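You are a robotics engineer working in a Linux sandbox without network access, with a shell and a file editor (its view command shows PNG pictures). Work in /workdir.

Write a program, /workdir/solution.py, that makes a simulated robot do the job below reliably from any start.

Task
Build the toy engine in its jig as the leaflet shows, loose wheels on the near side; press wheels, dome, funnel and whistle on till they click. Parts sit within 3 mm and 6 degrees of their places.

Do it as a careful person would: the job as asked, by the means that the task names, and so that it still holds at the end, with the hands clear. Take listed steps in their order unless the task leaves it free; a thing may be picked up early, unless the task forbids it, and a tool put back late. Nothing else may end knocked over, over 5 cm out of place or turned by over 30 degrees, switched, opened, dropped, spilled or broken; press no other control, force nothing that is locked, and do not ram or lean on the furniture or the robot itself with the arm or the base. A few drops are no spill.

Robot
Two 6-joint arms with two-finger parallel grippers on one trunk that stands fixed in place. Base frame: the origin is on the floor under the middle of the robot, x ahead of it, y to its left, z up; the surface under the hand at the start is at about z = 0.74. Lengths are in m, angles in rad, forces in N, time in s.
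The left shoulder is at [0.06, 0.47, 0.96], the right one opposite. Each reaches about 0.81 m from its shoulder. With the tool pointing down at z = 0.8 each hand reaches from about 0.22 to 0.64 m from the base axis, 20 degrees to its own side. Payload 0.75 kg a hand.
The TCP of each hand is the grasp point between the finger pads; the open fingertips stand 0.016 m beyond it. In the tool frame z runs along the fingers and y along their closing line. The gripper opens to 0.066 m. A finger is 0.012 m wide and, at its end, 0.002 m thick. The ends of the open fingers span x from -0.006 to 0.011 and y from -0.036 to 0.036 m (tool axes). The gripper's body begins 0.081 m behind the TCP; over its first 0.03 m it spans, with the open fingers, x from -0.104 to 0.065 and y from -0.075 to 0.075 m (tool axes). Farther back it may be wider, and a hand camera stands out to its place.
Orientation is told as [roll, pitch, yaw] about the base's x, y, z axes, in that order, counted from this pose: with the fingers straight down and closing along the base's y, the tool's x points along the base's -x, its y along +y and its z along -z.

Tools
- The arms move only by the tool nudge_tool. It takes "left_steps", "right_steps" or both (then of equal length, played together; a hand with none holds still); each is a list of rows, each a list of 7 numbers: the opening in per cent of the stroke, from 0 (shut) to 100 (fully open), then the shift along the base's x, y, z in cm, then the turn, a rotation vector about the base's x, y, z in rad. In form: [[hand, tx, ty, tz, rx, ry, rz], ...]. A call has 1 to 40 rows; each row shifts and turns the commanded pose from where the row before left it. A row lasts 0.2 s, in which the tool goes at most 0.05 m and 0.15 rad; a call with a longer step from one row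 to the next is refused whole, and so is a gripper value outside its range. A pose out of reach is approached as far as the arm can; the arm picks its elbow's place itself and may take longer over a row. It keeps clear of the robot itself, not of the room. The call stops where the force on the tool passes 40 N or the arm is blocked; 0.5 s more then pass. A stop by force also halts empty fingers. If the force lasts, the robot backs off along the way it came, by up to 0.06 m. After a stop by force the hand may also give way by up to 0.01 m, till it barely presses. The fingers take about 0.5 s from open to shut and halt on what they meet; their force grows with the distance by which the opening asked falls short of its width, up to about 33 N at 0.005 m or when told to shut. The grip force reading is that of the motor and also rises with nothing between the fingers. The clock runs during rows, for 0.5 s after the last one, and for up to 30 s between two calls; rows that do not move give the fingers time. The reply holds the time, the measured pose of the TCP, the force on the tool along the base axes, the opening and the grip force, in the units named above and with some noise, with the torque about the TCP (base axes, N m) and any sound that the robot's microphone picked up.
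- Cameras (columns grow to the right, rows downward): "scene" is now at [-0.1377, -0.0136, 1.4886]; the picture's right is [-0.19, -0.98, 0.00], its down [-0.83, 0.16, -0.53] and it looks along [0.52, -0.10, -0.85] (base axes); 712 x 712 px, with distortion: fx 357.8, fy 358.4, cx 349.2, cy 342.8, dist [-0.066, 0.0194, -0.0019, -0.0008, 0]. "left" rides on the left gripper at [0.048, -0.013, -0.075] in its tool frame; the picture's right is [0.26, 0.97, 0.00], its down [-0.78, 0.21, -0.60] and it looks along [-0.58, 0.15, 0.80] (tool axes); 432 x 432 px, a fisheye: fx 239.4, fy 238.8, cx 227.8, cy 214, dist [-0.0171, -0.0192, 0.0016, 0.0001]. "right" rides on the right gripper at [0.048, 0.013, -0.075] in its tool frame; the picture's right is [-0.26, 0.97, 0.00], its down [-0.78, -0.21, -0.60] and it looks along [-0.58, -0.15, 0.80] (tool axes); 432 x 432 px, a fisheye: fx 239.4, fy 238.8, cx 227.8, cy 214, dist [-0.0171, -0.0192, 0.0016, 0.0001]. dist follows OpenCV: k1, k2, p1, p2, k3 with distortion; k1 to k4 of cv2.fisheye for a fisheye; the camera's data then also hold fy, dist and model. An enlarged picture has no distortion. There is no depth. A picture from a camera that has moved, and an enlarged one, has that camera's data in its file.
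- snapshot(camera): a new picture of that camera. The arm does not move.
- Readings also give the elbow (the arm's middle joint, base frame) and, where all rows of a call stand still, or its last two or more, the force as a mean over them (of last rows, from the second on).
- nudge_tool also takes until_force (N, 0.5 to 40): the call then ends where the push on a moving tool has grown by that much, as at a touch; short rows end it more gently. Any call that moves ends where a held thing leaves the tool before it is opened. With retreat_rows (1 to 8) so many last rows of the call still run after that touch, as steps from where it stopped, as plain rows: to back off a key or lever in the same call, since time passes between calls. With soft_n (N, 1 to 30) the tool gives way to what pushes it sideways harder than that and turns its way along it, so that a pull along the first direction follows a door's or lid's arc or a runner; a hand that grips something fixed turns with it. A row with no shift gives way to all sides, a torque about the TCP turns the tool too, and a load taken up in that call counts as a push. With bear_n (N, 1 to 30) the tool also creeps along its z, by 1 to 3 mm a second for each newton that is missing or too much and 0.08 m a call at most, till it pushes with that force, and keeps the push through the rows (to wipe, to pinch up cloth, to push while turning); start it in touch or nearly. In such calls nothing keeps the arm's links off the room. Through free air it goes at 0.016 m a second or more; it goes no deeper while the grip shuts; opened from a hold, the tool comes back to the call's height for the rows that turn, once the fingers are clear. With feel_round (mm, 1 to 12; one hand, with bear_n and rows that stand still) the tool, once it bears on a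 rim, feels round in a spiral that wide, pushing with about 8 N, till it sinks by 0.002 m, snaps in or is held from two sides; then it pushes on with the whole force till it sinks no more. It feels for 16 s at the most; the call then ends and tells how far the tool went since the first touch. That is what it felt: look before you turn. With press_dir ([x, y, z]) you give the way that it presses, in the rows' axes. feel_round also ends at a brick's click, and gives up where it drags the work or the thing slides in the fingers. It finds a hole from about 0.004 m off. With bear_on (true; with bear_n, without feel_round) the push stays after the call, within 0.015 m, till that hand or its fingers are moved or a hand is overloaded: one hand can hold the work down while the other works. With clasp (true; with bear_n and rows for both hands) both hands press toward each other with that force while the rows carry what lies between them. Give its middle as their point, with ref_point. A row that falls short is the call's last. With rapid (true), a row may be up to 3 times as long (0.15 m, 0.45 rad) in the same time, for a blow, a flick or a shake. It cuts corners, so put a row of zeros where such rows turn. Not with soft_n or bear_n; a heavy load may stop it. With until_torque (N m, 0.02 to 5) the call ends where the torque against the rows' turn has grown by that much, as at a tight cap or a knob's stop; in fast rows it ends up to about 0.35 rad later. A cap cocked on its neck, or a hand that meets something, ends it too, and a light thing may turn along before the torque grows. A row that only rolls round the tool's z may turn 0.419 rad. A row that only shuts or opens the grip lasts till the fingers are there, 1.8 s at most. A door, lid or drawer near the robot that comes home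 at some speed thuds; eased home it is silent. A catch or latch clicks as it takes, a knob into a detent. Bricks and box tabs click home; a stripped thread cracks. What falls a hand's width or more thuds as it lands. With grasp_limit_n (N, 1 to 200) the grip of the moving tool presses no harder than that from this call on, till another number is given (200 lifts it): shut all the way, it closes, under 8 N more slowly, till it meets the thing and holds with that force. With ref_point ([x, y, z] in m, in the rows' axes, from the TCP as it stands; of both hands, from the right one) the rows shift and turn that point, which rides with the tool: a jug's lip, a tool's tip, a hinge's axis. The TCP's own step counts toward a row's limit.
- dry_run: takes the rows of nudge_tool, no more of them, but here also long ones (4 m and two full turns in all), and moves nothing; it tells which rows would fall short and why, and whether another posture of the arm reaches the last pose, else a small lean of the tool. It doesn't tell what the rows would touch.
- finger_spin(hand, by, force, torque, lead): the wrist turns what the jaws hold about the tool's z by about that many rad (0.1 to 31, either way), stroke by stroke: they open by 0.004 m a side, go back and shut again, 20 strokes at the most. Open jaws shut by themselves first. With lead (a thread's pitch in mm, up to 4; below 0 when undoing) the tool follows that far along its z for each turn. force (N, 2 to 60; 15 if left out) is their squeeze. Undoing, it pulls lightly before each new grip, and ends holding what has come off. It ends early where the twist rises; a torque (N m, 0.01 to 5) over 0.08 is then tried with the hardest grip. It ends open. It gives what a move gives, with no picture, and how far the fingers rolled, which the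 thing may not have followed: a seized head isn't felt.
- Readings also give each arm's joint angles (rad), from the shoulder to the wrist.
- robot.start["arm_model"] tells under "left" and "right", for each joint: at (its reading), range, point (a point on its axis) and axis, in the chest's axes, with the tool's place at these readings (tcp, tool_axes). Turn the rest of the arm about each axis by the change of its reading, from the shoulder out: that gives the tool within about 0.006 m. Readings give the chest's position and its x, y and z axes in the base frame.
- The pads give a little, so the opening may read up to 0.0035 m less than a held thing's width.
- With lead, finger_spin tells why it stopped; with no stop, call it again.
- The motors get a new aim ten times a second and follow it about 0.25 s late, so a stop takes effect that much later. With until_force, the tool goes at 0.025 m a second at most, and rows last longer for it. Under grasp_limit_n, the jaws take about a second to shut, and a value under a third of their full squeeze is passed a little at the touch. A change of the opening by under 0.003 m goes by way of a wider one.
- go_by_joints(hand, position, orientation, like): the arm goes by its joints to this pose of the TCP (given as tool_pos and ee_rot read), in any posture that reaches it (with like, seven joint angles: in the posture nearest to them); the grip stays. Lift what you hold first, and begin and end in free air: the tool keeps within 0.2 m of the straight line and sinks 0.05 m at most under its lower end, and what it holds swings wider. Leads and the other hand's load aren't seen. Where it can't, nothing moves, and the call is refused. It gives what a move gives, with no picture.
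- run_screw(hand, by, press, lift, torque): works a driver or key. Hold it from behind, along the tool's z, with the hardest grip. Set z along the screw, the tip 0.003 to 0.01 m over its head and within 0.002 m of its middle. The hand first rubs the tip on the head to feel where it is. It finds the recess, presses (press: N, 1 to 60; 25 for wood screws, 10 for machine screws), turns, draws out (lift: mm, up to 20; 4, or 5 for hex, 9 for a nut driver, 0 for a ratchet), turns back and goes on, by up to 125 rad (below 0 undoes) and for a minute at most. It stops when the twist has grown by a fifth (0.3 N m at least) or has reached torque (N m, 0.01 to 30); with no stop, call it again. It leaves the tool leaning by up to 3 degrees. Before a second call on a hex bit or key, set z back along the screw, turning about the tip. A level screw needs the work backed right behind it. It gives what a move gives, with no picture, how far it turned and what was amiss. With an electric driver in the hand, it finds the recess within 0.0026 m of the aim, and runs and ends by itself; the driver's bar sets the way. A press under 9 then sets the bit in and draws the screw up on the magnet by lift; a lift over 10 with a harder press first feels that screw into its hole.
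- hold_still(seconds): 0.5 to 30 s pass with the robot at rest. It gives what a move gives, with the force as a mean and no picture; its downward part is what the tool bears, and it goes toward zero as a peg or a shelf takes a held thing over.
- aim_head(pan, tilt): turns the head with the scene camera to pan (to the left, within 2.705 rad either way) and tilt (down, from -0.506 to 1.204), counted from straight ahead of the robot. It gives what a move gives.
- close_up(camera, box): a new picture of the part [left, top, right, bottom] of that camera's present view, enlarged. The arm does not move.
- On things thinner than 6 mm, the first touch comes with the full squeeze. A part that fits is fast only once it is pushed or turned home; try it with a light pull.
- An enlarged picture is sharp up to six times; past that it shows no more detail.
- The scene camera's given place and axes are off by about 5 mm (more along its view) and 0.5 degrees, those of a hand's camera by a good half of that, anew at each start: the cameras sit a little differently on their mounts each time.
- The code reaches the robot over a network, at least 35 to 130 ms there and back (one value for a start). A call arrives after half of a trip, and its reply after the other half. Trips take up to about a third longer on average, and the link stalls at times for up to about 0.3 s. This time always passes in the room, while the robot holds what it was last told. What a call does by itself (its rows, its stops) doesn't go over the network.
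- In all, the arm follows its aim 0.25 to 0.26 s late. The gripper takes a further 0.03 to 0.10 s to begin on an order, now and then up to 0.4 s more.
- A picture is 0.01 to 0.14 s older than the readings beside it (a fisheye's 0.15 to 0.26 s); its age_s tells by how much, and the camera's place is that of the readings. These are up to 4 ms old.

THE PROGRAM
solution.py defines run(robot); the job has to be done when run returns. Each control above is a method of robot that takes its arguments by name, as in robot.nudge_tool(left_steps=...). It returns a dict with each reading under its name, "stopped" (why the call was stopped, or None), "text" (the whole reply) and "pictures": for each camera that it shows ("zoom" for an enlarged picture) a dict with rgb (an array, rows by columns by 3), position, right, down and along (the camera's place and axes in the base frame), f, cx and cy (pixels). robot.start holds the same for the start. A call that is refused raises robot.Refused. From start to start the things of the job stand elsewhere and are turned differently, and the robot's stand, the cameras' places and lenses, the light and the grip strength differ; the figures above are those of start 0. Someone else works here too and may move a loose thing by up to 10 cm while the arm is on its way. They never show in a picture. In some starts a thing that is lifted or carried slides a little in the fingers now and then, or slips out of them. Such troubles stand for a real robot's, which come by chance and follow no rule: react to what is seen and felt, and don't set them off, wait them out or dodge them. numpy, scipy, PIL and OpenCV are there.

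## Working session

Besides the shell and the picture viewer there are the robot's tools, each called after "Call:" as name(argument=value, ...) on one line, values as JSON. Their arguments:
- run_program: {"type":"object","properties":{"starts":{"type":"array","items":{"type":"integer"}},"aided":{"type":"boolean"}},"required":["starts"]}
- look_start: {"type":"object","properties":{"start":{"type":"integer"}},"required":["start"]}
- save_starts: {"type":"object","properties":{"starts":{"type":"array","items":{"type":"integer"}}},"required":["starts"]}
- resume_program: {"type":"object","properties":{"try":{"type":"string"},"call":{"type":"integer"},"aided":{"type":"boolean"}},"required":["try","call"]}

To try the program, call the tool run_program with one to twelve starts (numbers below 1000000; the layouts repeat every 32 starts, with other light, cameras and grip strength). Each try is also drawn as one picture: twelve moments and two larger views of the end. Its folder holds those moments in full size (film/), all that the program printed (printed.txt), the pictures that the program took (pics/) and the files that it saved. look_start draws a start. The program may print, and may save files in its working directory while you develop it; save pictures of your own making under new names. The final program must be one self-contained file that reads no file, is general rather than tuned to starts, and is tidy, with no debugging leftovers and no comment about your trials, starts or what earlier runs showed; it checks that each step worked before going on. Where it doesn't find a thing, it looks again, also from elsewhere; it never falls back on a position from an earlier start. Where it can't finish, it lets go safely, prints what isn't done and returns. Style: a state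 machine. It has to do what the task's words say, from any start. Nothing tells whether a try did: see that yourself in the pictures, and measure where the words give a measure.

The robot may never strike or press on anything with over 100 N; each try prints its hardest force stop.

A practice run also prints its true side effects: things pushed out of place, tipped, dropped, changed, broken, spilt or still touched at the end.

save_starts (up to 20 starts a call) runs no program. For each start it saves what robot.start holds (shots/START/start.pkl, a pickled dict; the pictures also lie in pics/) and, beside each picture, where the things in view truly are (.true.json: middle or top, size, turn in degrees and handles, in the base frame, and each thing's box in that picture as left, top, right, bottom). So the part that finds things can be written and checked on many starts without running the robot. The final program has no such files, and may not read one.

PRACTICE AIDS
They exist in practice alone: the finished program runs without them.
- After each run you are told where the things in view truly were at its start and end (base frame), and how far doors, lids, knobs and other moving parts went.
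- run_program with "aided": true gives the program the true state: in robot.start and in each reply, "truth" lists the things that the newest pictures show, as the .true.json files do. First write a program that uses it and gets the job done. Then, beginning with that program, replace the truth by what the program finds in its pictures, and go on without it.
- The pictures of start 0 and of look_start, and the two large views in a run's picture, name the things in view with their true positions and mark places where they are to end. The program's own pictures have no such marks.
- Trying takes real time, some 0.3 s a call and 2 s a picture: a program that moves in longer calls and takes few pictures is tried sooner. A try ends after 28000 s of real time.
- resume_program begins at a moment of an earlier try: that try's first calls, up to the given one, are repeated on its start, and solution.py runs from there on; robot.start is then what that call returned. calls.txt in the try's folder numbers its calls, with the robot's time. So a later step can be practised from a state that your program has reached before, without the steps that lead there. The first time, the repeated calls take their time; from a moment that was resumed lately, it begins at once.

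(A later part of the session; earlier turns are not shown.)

Call:
run_program(starts=[5,11,13], aided=true)

```text
start 5: the program ran to its end; ended at 203 s after 111 calls; force stops 0; side effects: none; picture: runs/036_start5/film.png
truly, at the start (base frame, m): wheeled axle middle [0.278, 0.414, 0.773], turned -28.0 degrees; walnut keeper middle [0.596, 0.196, 0.749], turned 84.0 degrees; wheeled axle middle [0.232, 0.303, 0.773], turned -97.0 degrees; walnut keeper middle [0.347, 0.292, 0.749], turned 25.0 degrees; wheeled axle middle [0.498, 0.184, 0.773], turned 42.0 degrees; walnut keeper middle [0.247, 0.163, 0.749], turned -153.0 degrees; yellow buffer beam middle [0.595, 0.28, 0.75], turned 6.0 degrees; yellow buffer beam middle [0.255, 0.096, 0.75], turned -30.0 degrees; walnut footplate middle [0.34, 0.071, 0.745], turned -83.0 degrees; green boiler middle [0.58, -0.105, 0.762], turned -90.0 degrees; black smokebox middle [0.313, -0.252, 0.762], turned -66.0 degrees; blue cab middle [0.429, -0.333, 0.773], turned -97.0 degrees; white cab roof middle [0.565, 0.077, 0.745], turned 39.0 degrees; loose red wheel middle [0.422, 0.281, 0.746], turned -44.0 degrees; loose red wheel middle [0.397, 0.362, 0.746], turned 59.0 degrees; loose red wheel middle [0.257, 0.495, 0.746], turned 179.0 degrees
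truly, at the end (base frame, m): wheeled axle middle [0.498, 0.1, 0.773], turned -12.0 degrees; walnut keeper middle [0.596, 0.196, 0.749], turned 84.0 degrees; wheeled axle middle [0.232, 0.303, 0.773], turned -97.0 degrees; walnut keeper middle [0.347, 0.292, 0.749], turned 25.0 degrees; wheeled axle middle [0.498, 0.184, 0.773], turned 42.0 degrees; walnut keeper middle [0.247, 0.163, 0.749], turned -153.0 degrees; yellow buffer beam middle [0.595, 0.28, 0.75], turned 6.0 degrees; yellow buffer beam middle [0.255, 0.096, 0.75], turned -30.0 degrees; walnut footplate middle [0.34, 0.071, 0.745], turned -83.0 degrees; green boiler middle [0.58, -0.105, 0.762], turned -90.0 degrees; black smokebox middle [0.313, -0.252, 0.762], turned -66.0 degrees; blue cab middle [0.429, -0.333, 0.773], turned -97.0 degrees; white cab roof middle [0.565, 0.077, 0.745], turned 39.0 degrees; loose red wheel middle [0.422, 0.281, 0.746], turned -44.0 degrees; loose red wheel middle [0.397, 0.362, 0.746], turned 59.0 degrees; loose red wheel middle [0.257, 0.495, 0.746], turned 179.0 degrees

start 11: the program ran to its end; ended at 192 s after 112 calls; force stops 0; side effects: none; picture: runs/036_start11/film.png
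truly, at the start (base frame, m): wheeled axle middle [0.569, 0.152, 0.773], turned -45.0 degrees; walnut keeper middle [0.408, 0.356, 0.749], turned -76.0 degrees; wheeled axle middle [0.51, 0.43, 0.773], turned 5.0 degrees; walnut keeper middle [0.483, 0.221, 0.749], turned 180.0 degrees; wheeled axle middle [0.316, 0.269, 0.773], turned 99.0 degrees; walnut keeper middle [0.568, 0.373, 0.749], turned 158.0 degrees; yellow buffer beam middle [0.314, 0.369, 0.75], turned -167.0 degrees; yellow buffer beam middle [0.28, 0.162, 0.75], turned 108.0 degrees; walnut footplate middle [0.272, -0.005, 0.745], turned -87.0 degrees; green boiler middle [0.625, -0.17, 0.762], turned 119.0 degrees; black smokebox middle [0.577, -0.334, 0.762], turned 72.0 degrees; blue cab middle [0.594, -0.048, 0.773], turned -7.0 degrees; white cab roof middle [0.521, -0.157, 0.745], turned 1.0 degrees; loose red wheel middle [0.398, 0.267, 0.746], turned -104.0 degrees; loose red wheel middle [0.487, 0.3, 0.746], turned -89.0 degrees; loose red wheel middle [0.313, 0.511, 0.746], turned 5.0 degrees
truly, at the end (base frame, m): wheeled axle middle [0.569, 0.152, 0.773], turned -45.0 degrees; walnut keeper middle [0.408, 0.356, 0.749], turned -76.0 degrees; wheeled axle middle [0.51, 0.43, 0.773], turned 5.0 degrees; walnut keeper middle [0.483, 0.221, 0.749], turned 180.0 degrees; wheeled axle middle [0.495, 0.105, 0.773], turned 142.0 degrees; walnut keeper middle [0.568, 0.373, 0.749], turned 158.0 degrees; yellow buffer beam middle [0.314, 0.369, 0.75], turned -167.0 degrees; yellow buffer beam middle [0.28, 0.162, 0.75], turned 108.0 degrees; walnut footplate middle [0.272, -0.005, 0.745], turned -87.0 degrees; green boiler middle [0.625, -0.17, 0.762], turned 119.0 degrees; black smokebox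 middle [0.577, -0.334, 0.762], turned 72.0 degrees; blue cab middle [0.594, -0.048, 0.773], turned -7.0 degrees; white cab roof middle [0.521, -0.157, 0.745], turned 1.0 degrees; loose red wheel middle [0.398, 0.267, 0.746], turned -104.0 degrees; loose red wheel middle [0.487, 0.3, 0.746], turned -89.0 degrees; loose red wheel middle [0.313, 0.511, 0.746], turned 5.0 degrees

start 13: the program ran to its end; ended at 186 s after 97 calls; force stops 0; side effects: none; picture: runs/036_start13/film.png
truly, at the start (base frame, m): wheeled axle middle [0.521, 0.085, 0.773], turned 59.0 degrees; walnut keeper middle [0.228, 0.248, 0.749], turned -87.0 degrees; wheeled axle middle [0.607, 0.161, 0.773], turned -73.0 degrees; walnut keeper middle [0.528, -0.009, 0.749], turned 97.0 degrees; wheeled axle middle [0.496, 0.303, 0.773], turned 138.0 degrees; walnut keeper middle [0.396, 0.279, 0.749], turned -31.0 degrees; yellow buffer beam middle [0.3, 0.057, 0.75], turned 52.0 degrees; yellow buffer beam middle [0.231, 0.13, 0.75], turned -135.0 degrees; walnut footplate middle [0.294, -0.124, 0.745], turned 112.0 degrees; green boiler middle [0.502, -0.281, 0.762], turned -173.0 degrees; black smokebox middle [0.332, -0.361, 0.762], turned -68.0 degrees; blue cab middle [0.455, -0.374, 0.773], turned -129.0 degrees; white cab roof middle [0.585, -0.1, 0.745], turned 117.0 degrees; loose red wheel middle [0.313, 0.128, 0.746], turned -58.0 degrees; loose red wheel middle [0.431, 0.155, 0.746], turned 2.0 degrees; loose red wheel middle [0.455, 0.392, 0.746], turned 88.0 degrees
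truly, at the end (base frame, m): wheeled axle middle [0.521, 0.085, 0.773], turned 59.0 degrees; walnut keeper middle [0.228, 0.248, 0.749], turned -87.0 degrees; wheeled axle middle [0.607, 0.161, 0.773], turned -73.0 degrees; walnut keeper middle [0.531, -0.009, 0.749], turned 94.0 degrees; wheeled axle middle [0.486, 0.002, 0.773], turned 98.0 degrees; walnut keeper middle [0.396, 0.279, 0.749], turned -31.0 degrees; yellow buffer beam middle [0.3, 0.057, 0.75], turned 52.0 degrees; yellow buffer beam middle [0.231, 0.13, 0.75], turned -135.0 degrees; walnut footplate middle [0.294, -0.124, 0.745], turned 112.0 degrees; green boiler middle [0.502, -0.281, 0.762], turned -173.0 degrees; black smokebox middle [0.332, -0.361, 0.762], turned -68.0 degrees; blue cab middle [0.455, -0.374, 0.773], turned -129.0 degrees; white cab roof middle [0.585, -0.1, 0.745], turned 117.0 degrees; loose red wheel middle [0.313, 0.128, 0.746], turned -58.0 degrees; loose red wheel middle [0.431, 0.155, 0.746], turned 2.0 degrees; loose red wheel middle [0.455, 0.392, 0.746], turned 88.0 degrees
```

```bash
cd /workdir; grep -hE 'RELEASE|TROUBLE|Error|END' runs/036_start*/o.txt | sed 's/  */ /g; s/\[ /[/g; s/, /,/g; s/RELEASE//' | cut -c1-170
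```

```text
 175  0 (431,776,91) [-27.4 50.6 32.7] [-29.5 29.7] [-29.6 29.7] [-29.6 29.7] (429,773,90) > (429,774,87)
 192  1 (432,774,87) [-27.3 51.1 32.8] [-28.6 30.1] [-28.8 29.6] [-28.9 29.8] (431,773,90) (430,775,95) [-29.6 28.4] > (495,773,0)
 192 END calls 112 views 29 real 147 cpu 27
 186  0 (430,775,90) [-28.3 51.9 31.8] [-28.8 29.4] [-28.8 29.3] [-28.7 29.3] (430,773,90) > (486,773,0)
 186 END calls 97 views 29 real 142 cpu 27
 188  0 (431,776,90) [-26.8 51.9 32.6] [-29.1 29.5] [-28.9 29.3] [-28.9 29.1] (428,773,91) > (431,776,82)
 202  1 (434,774,87) [-26.6 51.8 31.8] [-27.8 29.6] [-27.8 29.5] [-28. 29.5] (432,773,90) (431,776,99) [-28.9 27.8] > (498,773,0)
 202 END calls 111 views 29 real 155 cpu 27
```

```bash
cd /workdir; wc -l src/*; cat src/a_math.py src/c_parts.py
```

```text
    89 src/a_math.py
   160 src/b_shape.py
   188 src/c_parts.py
   281 src/d_vision.py
   303 src/e_arm.py
   186 src/f_world.py
   415 src/g_plan.py
   167 src/h_eyes.py
   313 src/i_hands.py
   124 src/j_job.py
  2226 total
"""Builds the wooden toy engine in its jig, in the order of the leaflet.

The head camera finds the jig and the parts. Every grasp and every fitting is then steered by the
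camera on the hand, which matches the outlines of the jig, the parts and its own fingers.
Lengths are in metres unless a table says millimetres; poses are 4 x 4 matrices.
"""
import functools
import itertools
from collections import Counter

import cv2
import numpy as np
from scipy.spatial import ConvexHull, cKDTree
from scipy.spatial.distance import cdist

MM = 1e-3
DEG = np.pi / 180
X, Y, Z = np.eye(3)
HANDS = ("left", "right")


# ----------------------------------------------------------------------------- poses

def unit(v):
    v = np.asarray(v, float)
    return v / np.maximum(np.linalg.norm(v, axis=-1, keepdims=True), 1e-12)


def rot(vector):
    return cv2.Rodrigues(np.asarray(vector, float))[0]


def rotvec(matrix):
    sine = 0.5 * np.array([matrix[2, 1] - matrix[1, 2], matrix[0, 2] - matrix[2, 0], matrix[1, 0] - matrix[0, 1]])
    angle = np.arctan2(np.linalg.norm(sine), 0.5 * (np.trace(matrix) - 1))
    if angle > 3.1:
        return cv2.Rodrigues(np.ascontiguousarray(matrix))[0].ravel()
    return unit(sine) * angle


def turn_between(a, b):
    """The shortest rotation vector that takes direction a to direction b."""
    axis = np.cross(a, b)
    return unit(axis) * np.arctan2(np.linalg.norm(axis), np.dot(a, b))


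def pose(position=(0, 0, 0), rotation=None):
    out = np.eye(4)
    out[:3, 3] = position
    if rotation is not None:
        out[:3, :3] = rotation
    return out


def inv(p):
    return pose(-p[:3, :3].T @ p[:3, 3], p[:3, :3].T)


def apply(p, points):
    return np.asarray(points) @ p[:3, :3].T + p[:3, 3]


def shifted(p, shift):
    return pose(p[:3, 3] + shift, p[:3, :3])


def motion(step, pivot):
    """The rigid motion that turns by step[3:] about the pivot and then shifts by step[:3]."""
    turn = rot(step[3:])
    return pose(pivot - turn @ pivot + step[:3], turn)


def difference(a, b):
    """The shift and rotation vector that lead from pose b to pose a."""
    return np.r_[a[:3, 3] - b[:3, 3], rotvec(a[:3, :3] @ b[:3, :3].T)]


def stepped(p, step):
    return motion(step, p[:3, 3]) @ p


def norm(v):
    return float(np.linalg.norm(v))


def wrap(angle):
    return (angle + np.pi) % (2 * np.pi) - np.pi


# ----------------------------------------------------------------------------- the engine's parts

TABLE = 0.74
SLOTS = (52, 0, -52)
AXLE_HEIGHT = 33


def jig_shape():
    """The jig with the chassis in it. The engine runs along y, with the tall peg at the plus end."""
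    outline = [(-119, 22), (119, 22), (119, 38), (102, 38), (102, 58)]
    for y in SLOTS:
        outline += [(y + 8, 58), (y + 8, 39), (y + 5.5, 39), (y + 5.5, 28),
                    (y - 5.5, 28), (y - 5.5, 39), (y - 8, 39), (y - 8, 58)]
    shape = Shape().prism(outline + [(-102, 58), (-102, 38), (-119, 38)], (-20, 20), solid=False)
    shape.slab((-20, 20), (-119, 119), (0, 22)).box((-20, 20), (-119, 119), (22, 28))
    for lower, upper in (((-119, -57.5), (-102, -60)), ((-46.5, -5.5), (-44, -8)),
                         ((5.5, 46.5), (8, 44)), ((57.5, 119), (60, 102))):
        shape.box((-20, 20), lower, (27, 38)).box((-20, 20), upper, (37, 58))
    for y, top in ((78, 154), (26, 97.6), (-26, 122.2), (-78, 122.2)):
        shape.lathe([(5, 57), (5, top - 2.2), (3.5, top)], (0, y))
    for end in (1, -1):
        shape.lathe([(3.9, 37), (3.9, 51), (2.6, 53)], (0, end * 110.5))
        shape.slab((-30.1, 30.1), sorted((end * 120, end * 150)), (0, 31)).mark(circle(2.9, 31.3, (0, end * 135.3)), Z)
        for side in (1, -1):
            shape.slab(sorted((side * 21, side * 30.1)), sorted((end * 95, end * 119)), (0, 31))
    return shape


def drum_shape(length, holes):
    """A lying cylinder, flat at the top and the bottom."""
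    angles = np.linspace(-1, 1, 9) * np.arcsin(22 / 25)
    side = 25 * np.c_[np.cos(angles), np.sin(angles)]
    return Shape().prism(np.r_[side, -side] + (0, 22), (-length / 2, length / 2)).holes(5.5, holes, 0, 44)


def cab_shape():
    shape = Shape().slab((-26, 26), (-26, 26), (0, 66), corner=2).holes(5.5, [(0, 0)], 0, 66)
    window = circle(11.2, 26, (0, 46.5))[:, [2, 0, 1]]
    for quarter in range(4):
        turn = rot(Z * quarter * np.pi / 2)
        shape.mark(window @ turn.T, turn @ X)
    return shape


def wheel_shape():
    return Shape().lathe([(20, 0), (22, 2), (22, 10), (20, 12)])


WHEEL_FACE = Shape().holes(9.5, [(0, 0)], 0, 12).holes(5.2, [(0, 0)], 0, 12)


class Grip:
    """Where the pads can close on a part, in mm: on a point that the fingertips pass by depth.

    A band of two heights in place of the point's z lets the fingertips go down to the band's far end."""

    def __init__(self, point, closing, width, depth, cost=0.0):
        self.across, self.band = np.array(point[:2]) * MM, np.atleast_1d(point[2]) * MM
        self.closing, self.width, self.depth, self.cost = closing, width * MM, depth * MM, cost

    def point(self, lean):
        below = self.depth * abs(np.cos(lean)) + 5.5 * MM * abs(np.sin(lean))
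        if len(self.band) == 1 or abs(np.cos(lean)) < 0.3:
            return np.r_[self.across, self.band.mean()]
        return np.r_[self.across, self.band[0] + below if np.cos(lean) > 0 else self.band[1] - below]


class Kind:
    """A kind of part, as it stands upright on the origin.

    turns: in how many turns about z it looks the same (0 for round parts); flips: whether also upside down.
    sides: the directions that can point down once it has fallen over."""

    def __init__(self, name, pieces, turns, flips, grips, sides):
        self.name, self.pieces, self.round, self.flips, self.grips = name, pieces, turns == 0, flips, grips
        self.colour = pieces[0][1]
        self.corners = np.concatenate([corners for shape, _ in pieces for corners in shape.corners])
        self.height = self.corners[:, 2].max()
        self.middle = Z * self.height / 2
        self.turns = turns or 24
        self.symmetries = np.array([pose(rotation=rot(Z * 2 * np.pi * k / self.turns)) for k in range(self.turns)])
        if flips:
            self.symmetries = np.r_[self.symmetries, self.symmetries @ pose(Z * self.height, rot(X * np.pi))]
        self.rests = [np.eye(4)] + [self.resting(pose(rotation=rot(turn_between(unit(side + 1e-6 * X), -Z)))) for side in sides]

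    def resting(self, place):
        """The same turn, with the middle above the origin and the lowest point on it."""
        return shifted(place, -np.r_[apply(place, self.middle)[:2], apply(place, self.corners)[:, 2].min()])

    def bodies(self, place):
        return [Body(shape, place, colour) for shape, colour in self.pieces]


AXLE = Kind("axle", [(wheel_shape(), "red"),
                     (Shape().lathe([(5, 11), (5, 54), (4, 54.01), (4, 65), (3, 66)], pieces=[(0, 1), (2, 4)]), "wood")],
            0, False, [Grip((0, 0, 65), Y, 8, 4), Grip((0, 0, 40), Y, 10, 5)], [X + 0.32 * Z])
WHEEL = Kind("wheel", [(wheel_shape().holes(9.5, [(0, 0)], 0, 12).holes(5, [(0, 0)], 0, 12), "red")],
             0, False, [Grip((0, 0, (2.5, 9.5)), Y, 44, 4)], [X, Z])
KEEPER = Kind("keeper", [(Shape().slab((-7.4, 7.4), (-19.8, 19.8), (0, 18.8), corner=0.6, bevel=0.6), "walnut")], 2, True,
              [Grip((0, 0, (11, 19)), Y, 39.6, 2), Grip((0, 0, 10), Y, 39.6, 3), Grip((0, 0, 10), X, 14.8, 3)]
              + [Grip((0, y, (11, 19)), X, 14.8, 2, abs(y) / 40) for y in (0, 12, -12)], [X, Y])
BEAM = Kind("buffer beam", [(Shape().slab((-8, 8), (-29, 29), (0, 19.6), corner=1.5).holes(4.4, [(0, 0)], 0, 19.6), "yellow")], 2, True,
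            [Grip((0, 0, 10), Y, 58, 3)] + [Grip((0, y, 10), X, 16, 2, abs(y) / 25) for y in (0, 26, -26)], [X, Y])
PLATE = Kind("footplate", [(Shape().slab((-120, 120), (-29, 29), (0, 10), corner=3)
                            .holes(5.5, [(x, 0) for x in (-78, -26, 26, 78)], 0, 10), "walnut")], 2, True,
             [Grip((x, 0, (2, 8)), Y, 58, 3, (x / 40) ** 2) for x in (0, 20, -20, 40, -40, 65, -65, 95, -95)], [Y])
BOILER = Kind("boiler", [(drum_shape(102, [(-26, 0), (26, 0)]), "green")], 2, True,
              [Grip((x, 0, 22), Y, 50, 8, (x / 45) ** 2) for x in (0, 20, -20, 38, -38)], [X, Y])
SMOKEBOX = Kind("smokebox", [(drum_shape(52, [(0, 0)]), "black")], 2, True, [Grip((0, 0, 22), Y, 50, 8), Grip((0, 0, 26), X, 52, 3)], [X, Y])
CAB = Kind("cab", [(cab_shape(), "blue")], 4, False, [Grip((0, 0, z), Y, 52, 3) for z in (33, 52)], [X, Z])
ROOF = Kind("roof", [(Shape().lathe([(29, 0), (29, 6), (12, 10)]).holes(5.5, [(0, 0)], 0, 10), "white")],
            0, False, [Grip((0, 0, (1.6, 7)), Y, 58, 3)], [X, Z])
WHISTLE = Kind("whistle", [(Shape().lathe([(9.8, 0), (9.8, 13), (5, 15), (5, 19), (7.5, 21), (7.5, 22), (3, 27)],
                                          pieces=[(0, 2), (3, 6)]), "red")],
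               0, False, [Grip((0, 0, (2.5, 12)), Y, 19.6, 4)], [X])
DOME = Kind("dome", [(Shape().lathe([(14, 0), (14, 12), (13.2, 15.5), (11.6, 18.7), (9.2, 21.4), (5, 23.4), (1, 24)]), "yellow")],
            0, False, [Grip((0, 0, (2.5, 13)), Y, 28, 4)], [X, Z])
FUNNEL = Kind("funnel", [(Shape().lathe([(11.5, 0), (11.2, 11), (10, 24), (16.8, 38), (16.8, 42)], pieces=[(0, 2), (2, 4)]), "black")],
              0, False, [Grip((0, 0, 39), Y, 33.6, 5), Grip((0, 0, (3, 14)), Y, 23, 4)], [X - 0.14 * Z, Z])
CAPS = (DOME, FUNNEL, WHISTLE)


class Step:
    """One part's place in the jig's frame, in mm, with its turn in quarters.

    catches: how far from that place it meets a peg or a rim on its way in. It keeps aside
    by so much on that way, and it is let go short of its place."""

    def __init__(self, kind, position, turn, catches, aside=0 * X, short=0):
        self.kind, self.place, self.aside = kind, pose(np.array(position) * MM, rot(turn * np.pi / 2)), aside * MM
        self.catches, self.short, self.entry = np.array(catches) * MM, short * MM, -X if kind is WHEEL else Z
        self.y = self.place[1, 3]

    def __str__(self):
        return f"the {self.kind.name} at {self.y / MM:+.0f} mm"


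STEPS = ([Step(AXLE, (32, y, AXLE_HEIGHT), -Y, [47, 11], aside=2.5 * X) for y in SLOTS]
         + [Step(WHEEL, (-22, y, AXLE_HEIGHT), -Y, [12]) for y in sorted(SLOTS, key=abs)]
         + [Step(KEEPER, (0, y, 39), Z, [19], short=9.5) for y in SLOTS]
         + [Step(BEAM, (0, y, 38), Z, [20, 15], aside=0.8 * np.sign(y) * Y) for y in (110.5, -110.5)]
         + [Step(PLATE, (0, 0, 58), Z, [96, 64.2, 39.6]), Step(BOILER, (0, 0, 68), Z, [54.2, 29.6]),
            Step(SMOKEBOX, (0, -78, 68), Z, [54.2, 44]), Step(CAB, (0, 78, 68), Z, [86, 44]), Step(ROOF, (0, 78, 134), Z, [20]),
            Step(DOME, (0, -26, 112), Z, [10.2]), Step(FUNNEL, (0, -78, 112), Z, [10.2]), Step(WHISTLE, (0, 78, 144), Z, [10])])


def last_step(kind):
    return [step for step in STEPS if step.kind is kind][-1]


JIG = jig_shape()
LEAFLET = Shape().loft([np.array([(lean, -210, z), (back, -210, z), (back, 210, z), (lean, 210, z)])
                        for lean, back, z in ((0, 170, 0), (160, 170, 255))])
APRON = Shape().box((-160, 60), (-110, 110), (0, 30))
STAND = Shape().box((-400, 185), (-700, 700), (600, 840))


# ----------------------------------------------------------------------------- the hand's shape

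FULL_GAP = 0.066
PAD_MIDDLE, FINGERTIP = 3.4 * MM, 15.5 * MM


def finger_shape(side):
    """One finger, with the end of its pad at y = 0. The pads lean together toward the tips."""
    levels = [(-74, -22, 18, 8, 31), (-50, -27, 29, 6.5, 30), (-30, -18.7, 17.4, 4.84, 22.2), (15.5, -1.6, 8.5, 0, 1.45)]
    rings = [np.array([(x0, side * y0, z), (x1, side * y0, z), (x1, side * y1, z), (x0, side * y1, z)])[::side]
             for z, x0, x1, y0, y1 in levels]
    shape = Shape().loft(rings[2:])
    shape.keep_edges(shape.ends[:, :, 2].max(1) > 0)
    return shape.solid(rings[1:3]).solid(rings[:2])


def palm_shape():
    """The rail, the two camera housings and the wrist."""
    shape = Shape().box((-24, 22), (-75, 75), (-103, -73)).box((20, 66), (-25, 25), (-94, -72))
    shape.solid([(x, y, z) for y in (-23, 23) for x, z in ((-20, -100), (-63, -112), (-103, -95), (-113, -118), (-74, -138), (-20, -138))])
    return shape.box((-24, 24), (-34, 34), (-230, -100))


FINGERS = {side: finger_shape(side) for side in (1, -1)}
PALM = palm_shape()


def finger_bodies(tool, gap):
    return [Body(shape, tool @ pose(Y * side * gap / 2), "black") for side, shape in FINGERS.items()]
```

```bash
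cd /workdir; cat src/e_arm.py
```

```text
# ----------------------------------------------------------------------------- arms

SHOULDERS = {"left": np.array([0.06, 0.47, 0.96]), "right": np.array([0.06, -0.47, 0.96])}
UPPER_ARM, CRANK, FOREARM, HAND_LENGTH = 0.30586, 0.1961, 0.2999, 0.1998
JOINT_RANGE = np.array([(-1.75, 1.75), (-1.7, 1.21), (0.2, 3.0), (-2.2, 2.2), (0.13, 2.17), (-3.0, 3.0)]).T
JOINT_SIGNS = {"left": np.array([-1, 1, 1, -1, 1, -1]), "right": np.ones(6)}
COMPLIANCE = np.array([2.9, 2.9, 2.1, 4.0, 4.0, 4.0]) * 1e-3
REVERSAL_DOUBTS = np.array([3.0, 0.7, 1.5, 5.0, 5.0, 5.0]) * 1e-3
DOWN = np.diag([-1.0, 1.0, -1.0])
CAMERA_MOUNTS = {hand: pose((0.0481, -side * 0.0127, -0.0745), rot(Z * -side * 0.2588) @ rot(Y * -0.6395) @ rot(Z * np.pi / 2))
                 for hand, side in zip(HANDS, (1, -1))}


def about_y(angle):
    c, s = np.cos(angle), np.sin(angle)
    return np.array([[c, 0, s], [0, 1, 0], [-s, 0, c]])


def about_z(angle):
    c, s = np.cos(angle), np.sin(angle)
    return np.array([[c, -s, 0], [s, c, 0], [0, 0, 1]])


def links(hand, q):
    """The tool's pose, and a point on each joint's axis with its direction."""
    waist = about_z(q[0])
    forearm = waist @ about_y(q[1] + q[2])
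    rolled = forearm @ about_z(q[3])
    tool = rolled @ about_y(q[4]) @ about_z(q[5])
    shoulder = SHOULDERS[hand]
    elbow = shoulder + waist @ about_y(q[1] + CRANK)[:, 2] * UPPER_ARM
    wrist = elbow + forearm[:, 2] * FOREARM
    return (pose(wrist + tool[:, 2] * HAND_LENGTH, tool), np.array([shoulder, shoulder, elbow, elbow, wrist, wrist]),
            np.array([Z, waist[:, 1], waist[:, 1], forearm[:, 2], rolled[:, 1], tool[:, 2]]))


def forward(hand, q):
    return links(hand, q)[0]


def inverse(hand, tools):
    """The joint angles for tool poses, with the elbow up and the wrist unflipped; NaN out of reach."""
    x, y, z = np.moveaxis(tools[..., :3, 3] - tools[..., :3, 2] * HAND_LENGTH - SHOULDERS[hand], -1, 0)
    cosine = (x * x + y * y + z * z - UPPER_ARM ** 2 - FOREARM ** 2) / (2 * UPPER_ARM * FOREARM)
    waist, bend = np.arctan2(y, x), np.arccos(np.where(np.abs(cosine) < 1, cosine, np.nan))
    lean = np.arctan2(np.hypot(x, y), z) - np.arctan2(FOREARM * np.sin(bend), UPPER_ARM + FOREARM * cosine)
    c, s, cp, sp = np.cos(waist), np.sin(waist), np.cos(lean + bend), np.sin(lean + bend)
    forearm = np.array([[c * cp, s * cp, -sp], [-s, c, 0 * c], [c * sp, s * sp, cp]])
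    m = np.einsum("ij...,...jk->ik...", forearm, tools[..., :3, :3])
    return np.stack([waist, lean - CRANK, bend + CRANK, np.arctan2(m[1, 2], m[0, 2]),
                     np.arccos(m[2, 2].clip(-1, 1)), np.arctan2(m[2, 1], -m[2, 0])], -1)


def jacobian(hand, q, point=(0, 0, 0)):
    """How a point of the tool shifts and turns with each joint."""
    tool, points, axes = links(hand, q)
    return np.c_[np.cross(axes, apply(tool, point) - points), axes].T


def sag_and_friction(hand, q):
    """How far each joint hangs past its aim, and how far it trails its aim when it turns."""
    tool, points, axes = links(hand, q)
    centres = np.array([(points[1] + points[2]) / 2, (points[2] + points[4]) / 2, points[4] + 0.08 * tool[:3, 2]])
    weights = np.array([[0, 0, 0], [7.8, 5.9, 8.8], [0, 5.9, 8.8], [0, 0, 8.8], [0, 0, 8.8], [0, 0, 0]])
    torques = np.einsum("jm,jmk,jk->j", weights, np.cross(centres - points[:, None], -Z), axes)
    return (torques * COMPLIANCE,
            np.array([2.3, 1.2, 4.5, 2.8, 2.5, 3.5]) * 1e-3 + np.abs(torques) * (0, 1.6e-3, 0, 0, 0, 0))


class Calibration:
    """How the hands and their cameras truly lie, as learnt from pictures of the jig and the fingers.

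    The world is the frame in which the jig stands where the head camera put it. The unknowns are
    the robot's place in it and, for each arm, its foot, its joints' offsets and its camera's mount."""

    DOUBTS = np.r_[0.01, 0.01, 0.001, 0.001, 0.001, 0.01,
                   np.tile(np.r_[[0.001] * 6, 0.014, 0.012, 0.014, 0.04, 0.03, 0.03, 0.002, 0.002, 0.0035, [0.004] * 3], 2)]
    NOISE = np.diag([0.25 * MM] * 3 + [0.0012] * 3) ** 2

    def __init__(self, pivot):
        self.pivot, self.sightings, self.mounts = pivot, [], []
        self.errors, self.covariance = np.zeros(len(self.DOUBTS)), np.diag(self.DOUBTS ** 2)

    @staticmethod
    def columns(hand, group):
        first = 6 + 18 * HANDS.index(hand) + 6 * ("foot", "joints", "mount").index(group)
        return slice(first, first + 6)

    def base(self, hand):
        return motion(self.errors[:6] + self.errors[self.columns(hand, "foot")], self.pivot)

    def mount(self, hand):
        return stepped(CAMERA_MOUNTS[hand], self.errors[self.columns(hand, "mount")])

    def tool(self, hand, q):
        return self.base(hand) @ forward(hand, q + self.errors[self.columns(hand, "joints")])

    def joints(self, hand, tools):
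        return inverse(hand, inv(self.base(hand)) @ tools) - self.errors[self.columns(hand, "joints")]

    def camera(self, hand, q):
        """The camera's pose, and how it shifts and turns with each unknown."""
        tool, points, axes = links(hand, q + self.errors[self.columns(hand, "joints")])
        camera, turn = tool @ self.mount(hand), tool[:3, :3]
        slopes = np.zeros((6, len(self.errors)))
        slopes[:, :6] = np.eye(6)
        slopes[:3, 3:6] = np.cross(np.eye(3), camera[:3, 3] - self.pivot).T
        slopes[:, self.columns(hand, "foot")] = slopes[:, :6]
        slopes[:, self.columns(hand, "joints")] = np.c_[np.cross(axes, camera[:3, 3] - points), axes].T
        slopes[:, self.columns(hand, "mount")] = np.kron(np.eye(2), turn)
        return self.base(hand) @ camera, slopes

    def camera_doubt(self, hand, q):
        slopes = self.camera(hand, q)[1]
        return slopes @ self.covariance @ slopes.T + self.NOISE

    def add_sighting(self, hand, q, camera, covariance):
        self.sightings.append((hand, q, camera, np.linalg.inv(covariance + self.NOISE)))
        self.solve()

    def add_mount(self, hand, mount, covariance):
        self.mounts.append((hand, mount, np.linalg.inv(covariance + self.NOISE * 2)))
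        self.solve()

    def solve(self):
        """Least squares over all that was seen; what disagrees with the rest counts for less."""
        for attempt in range(3):
            rows = []
            for hand, q, seen, trust in self.sightings:
                camera, slopes = self.camera(hand, q)
                rows.append((slopes, difference(seen, camera), trust))
            for hand, seen, trust in self.mounts:
                rows.append((np.eye(len(self.errors))[self.columns(hand, "mount")], difference(seen, self.mount(hand)), trust))
            information = np.diag(self.DOUBTS ** -2.0)
            pull = -information @ self.errors
            for slopes, miss, trust in rows:
                extra = slopes @ self.covariance @ slopes.T
                weight = 1 / (1 + miss @ np.linalg.solve(np.linalg.inv(trust) + extra, miss) / 30)
                information = information + weight * slopes.T @ trust @ slopes
                pull = pull + weight * slopes.T @ trust @ miss
            self.errors = self.errors + np.linalg.solve(information, pull)
        self.covariance = np.linalg.inv(information)


class Trouble(Exception):
    """A step did not work."""


class Link:
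    """The robot, with its latest readings and the sounds heard since they were last asked for."""

    def __init__(self, robot):
        self.robot, self.readings, self.sounds = robot, dict(robot.start), []

    def call(self, control, **arguments):
        try:
            reply = getattr(self.robot, control)(**arguments)
        except self.robot.Refused as refusal:
            raise Trouble(f"{control} was refused: {refusal}") from refusal
        self.readings.update(reply)
        self.sounds += [line for line in reply["text"].splitlines() if line.startswith("heard")]
        return reply

    def clicked(self):
        sounds, self.sounds = self.sounds, []
        return any(word in sound for sound in sounds for word in ("snap", "click"))


def tolerance(x, y, z, turn):
    """Tolerances from millimetres along the axes and an angle about each."""
    return np.array([x * MM, y * MM, z * MM, turn, turn, turn])


class Arm:
    """Moves one hand along true poses in the world, making up for its joints' sag and friction.

    goal is where the joints are being steered to, and aim is what the motors are told for that."""

    def __init__(self, link, hand, calibration):
        self.link, self.hand, self.calibration = link, hand, calibration
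        self.opening, self.sides = FULL_GAP, np.zeros(6)
        self.read()
        self.anchor()

    def read(self):
        """Takes the joints' angles from their own coarse readings and from the finer pose of the tool."""
        readings = self.link.readings
        angles = np.array(readings[self.hand + "_joint angles"])[[0, 1, 3, 4, 5, 6]] * JOINT_SIGNS[self.hand]
        roll, pitch, yaw = readings[self.hand + "_ee_rot"]
        tool = pose(readings[self.hand + "_tool_pos"], about_z(yaw) @ about_y(pitch) @ rot(X * roll) @ DOWN)
        weights = np.repeat([6.0, 0.5], 3)
        rows = np.r_[jacobian(self.hand, angles) * weights[:, None], np.eye(6)]
        miss = np.r_[difference(tool, forward(self.hand, angles)) * weights, np.zeros(6)]
        self.q = angles + np.linalg.lstsq(rows, miss, rcond=None)[0]
        self.gap = readings[self.hand + "_finger_gap"]

    def anchor(self):
        """Infers the motors' aim from where the joints have come to rest in free air."""
        sag, friction = sag_and_friction(self.hand, self.q)
        self.goal, self.aim = self.q, self.q - sag + self.sides * friction

    @property
    def tool(self):
        return self.calibration.tool(self.hand, self.q)

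    def reach(self, tools):
        """The joint angles for tool poses; NaN where they are out of range."""
        q = self.calibration.joints(self.hand, tools)
        return np.where(((q > JOINT_RANGE[0]) & (q < JOINT_RANGE[1])).all(-1, keepdims=True), q, np.nan)

    def follow(self, path, **options):
        """Goes through the joint angles of a path, a row each."""
        if not np.isfinite(path).all():
            raise Trouble(f"a pose is out of the {self.hand} arm's reach")
        rows = []
        for q in path:
            turning = ((q - self.goal) * self.sides > 0) | (np.abs(q - self.goal) > 0.001)
            self.sides, self.goal = np.where(turning, np.sign(q - self.goal), self.sides), np.where(turning, q, self.goal)
            sag, friction = sag_and_friction(self.hand, self.goal)
            before, self.aim = self.aim, self.goal - sag + self.sides * friction
            step = difference(forward(self.hand, self.aim), forward(self.hand, before))
            rows.append([100 * float(np.clip(self.opening / FULL_GAP, 0, 1))] + (step * (100, 100, 100, 1, 1, 1)).tolist())
        for first_row in range(0, len(rows), 40):
            reply = self.link.call("nudge_tool", **{self.hand + "_steps": rows[first_row:first_row + 40]}, **options)
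            self.read()
            if reply["stopped"]:
                self.sides = np.zeros(6)
                self.anchor()
                raise Trouble(f"the {self.hand} arm was stopped: {reply['stopped']}")

    def swing(self, *goals):
        """Moves through free air, straight through the joints' angles from goal to goal."""
        self.anchor()
        knots = np.array([self.q, *goals])
        path = np.concatenate([np.linspace(a, b, 16, endpoint=False) for a, b in zip(knots, knots[1:])] + [knots[-1:]])
        poses = [forward(self.hand, q) for q in path]
        steps = np.array([difference(b, a) for a, b in zip(poses, poses[1:])])
        rows = np.r_[0, np.cumsum(np.linalg.norm(steps / np.repeat([0.032, 0.11], 3), axis=1))]
        marks = np.r_[0.4, np.arange(1.2, rows[-1] - 1.0, 1.0), rows[-1] - np.array([1.0, 0.4, 0.1, 0])]
        marks = np.unique(marks.clip(min(0.1, rows[-1]), rows[-1]))
        self.follow(np.stack([np.interp(marks, rows, column) for column in path.T], 1))

    def glide(self, target, stride=0.015):
        """Takes the tool straight to a pose through free air, easing in at the end."""
        self.anchor()
        step = difference(target, self.tool)
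        count = int(np.ceil(max(norm(step[:3]) / stride, norm(step[3:]) / 0.08, 1e-6)))
        shares = np.arange(1, count + 1) / count if count < 3 else np.r_[np.arange(1, count), count - 0.3, count] / count
        self.follow(self.calibration.joints(self.hand, np.array([stepped(self.tool, step * share) for share in shares])), soft_n=30)

    def shift(self, vector, stride=0.015):
        self.glide(shifted(self.tool, vector), stride)

    def miss(self, target, point):
        """How far a point of the tool has to shift, and the tool to turn, to get to the target."""
        return difference(target @ pose(point), self.tool @ pose(point))

    def steer(self, miss, point, tolerances, onward=np.zeros(3)):
        """Takes away a miss while going onward. A joint that has to turn back for the miss is used the least."""
        slopes = jacobian(self.hand, self.q, point)
        stride, scaled, doubts = np.linalg.solve(slopes, np.r_[onward, 0, 0, 0]), slopes / tolerances[:, None], np.full(6, 0.008)
        for _ in range(2):
            step = stride + np.linalg.solve(scaled.T @ scaled + np.diag(doubts ** -2.0), scaled.T @ (miss / tolerances))
            doubts = np.where((step * self.sides < 0) & (np.abs(stride) < 0.002), REVERSAL_DOUBTS, 0.008)
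        self.follow(np.linspace(self.goal, self.goal + step, 2 + int(norm(onward) / 0.005))[1:], soft_n=30)

    def settle(self, target, tolerances, point=np.zeros(3), tries=6):
        """Corrects the tool's pose till each part of its miss is within the tolerances."""
        for _ in range(tries):
            miss = self.miss(target, point)
            excess = np.abs(miss / tolerances).max()
            if excess < 1:
                return
            self.steer(miss, point, tolerances * 0.5 / max(1, excess / 2))

    def advance(self, target, point, way, end, stride, patience):
        """Goes along a way till the target is no farther than end. Tells whether nothing held the tool up.

        It gives up once the tool has fallen behind by patience, which presses with about a newton a millimetre."""
        behind, miss = 0.0, self.miss(target, point)
        while (left := miss[:3] @ way) > end + 0.4 * MM:
            onward = min(stride, max(left - end, 1 * MM))
            self.steer(0.7 * (miss - np.r_[way * left, 0, 0, 0]), point, tolerance(0.3, 0.3, 0.3, 0.004), way * onward)
            miss = self.miss(target, point)
            lost = onward - (left - miss[:3] @ way)
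            behind = behind + lost if lost > 0.3 * onward else 0.0
            if behind > patience:
                return False
        return True

    def bear(self, force, point):
        """Loads the joints so that a point of the tool presses with a force on what it rests against."""
        goal = self.q + COMPLIANCE * (jacobian(self.hand, self.q, point)[:3].T @ force)
        self.follow(np.linspace(self.goal, goal, 4)[1:], soft_n=30)

    def relax(self):
        self.bear(np.zeros(3), np.zeros(3))

    def set_gap(self, opening, grip=200):
        self.opening = opening
        self.follow([self.goal] * 4, grasp_limit_n=grip)
```

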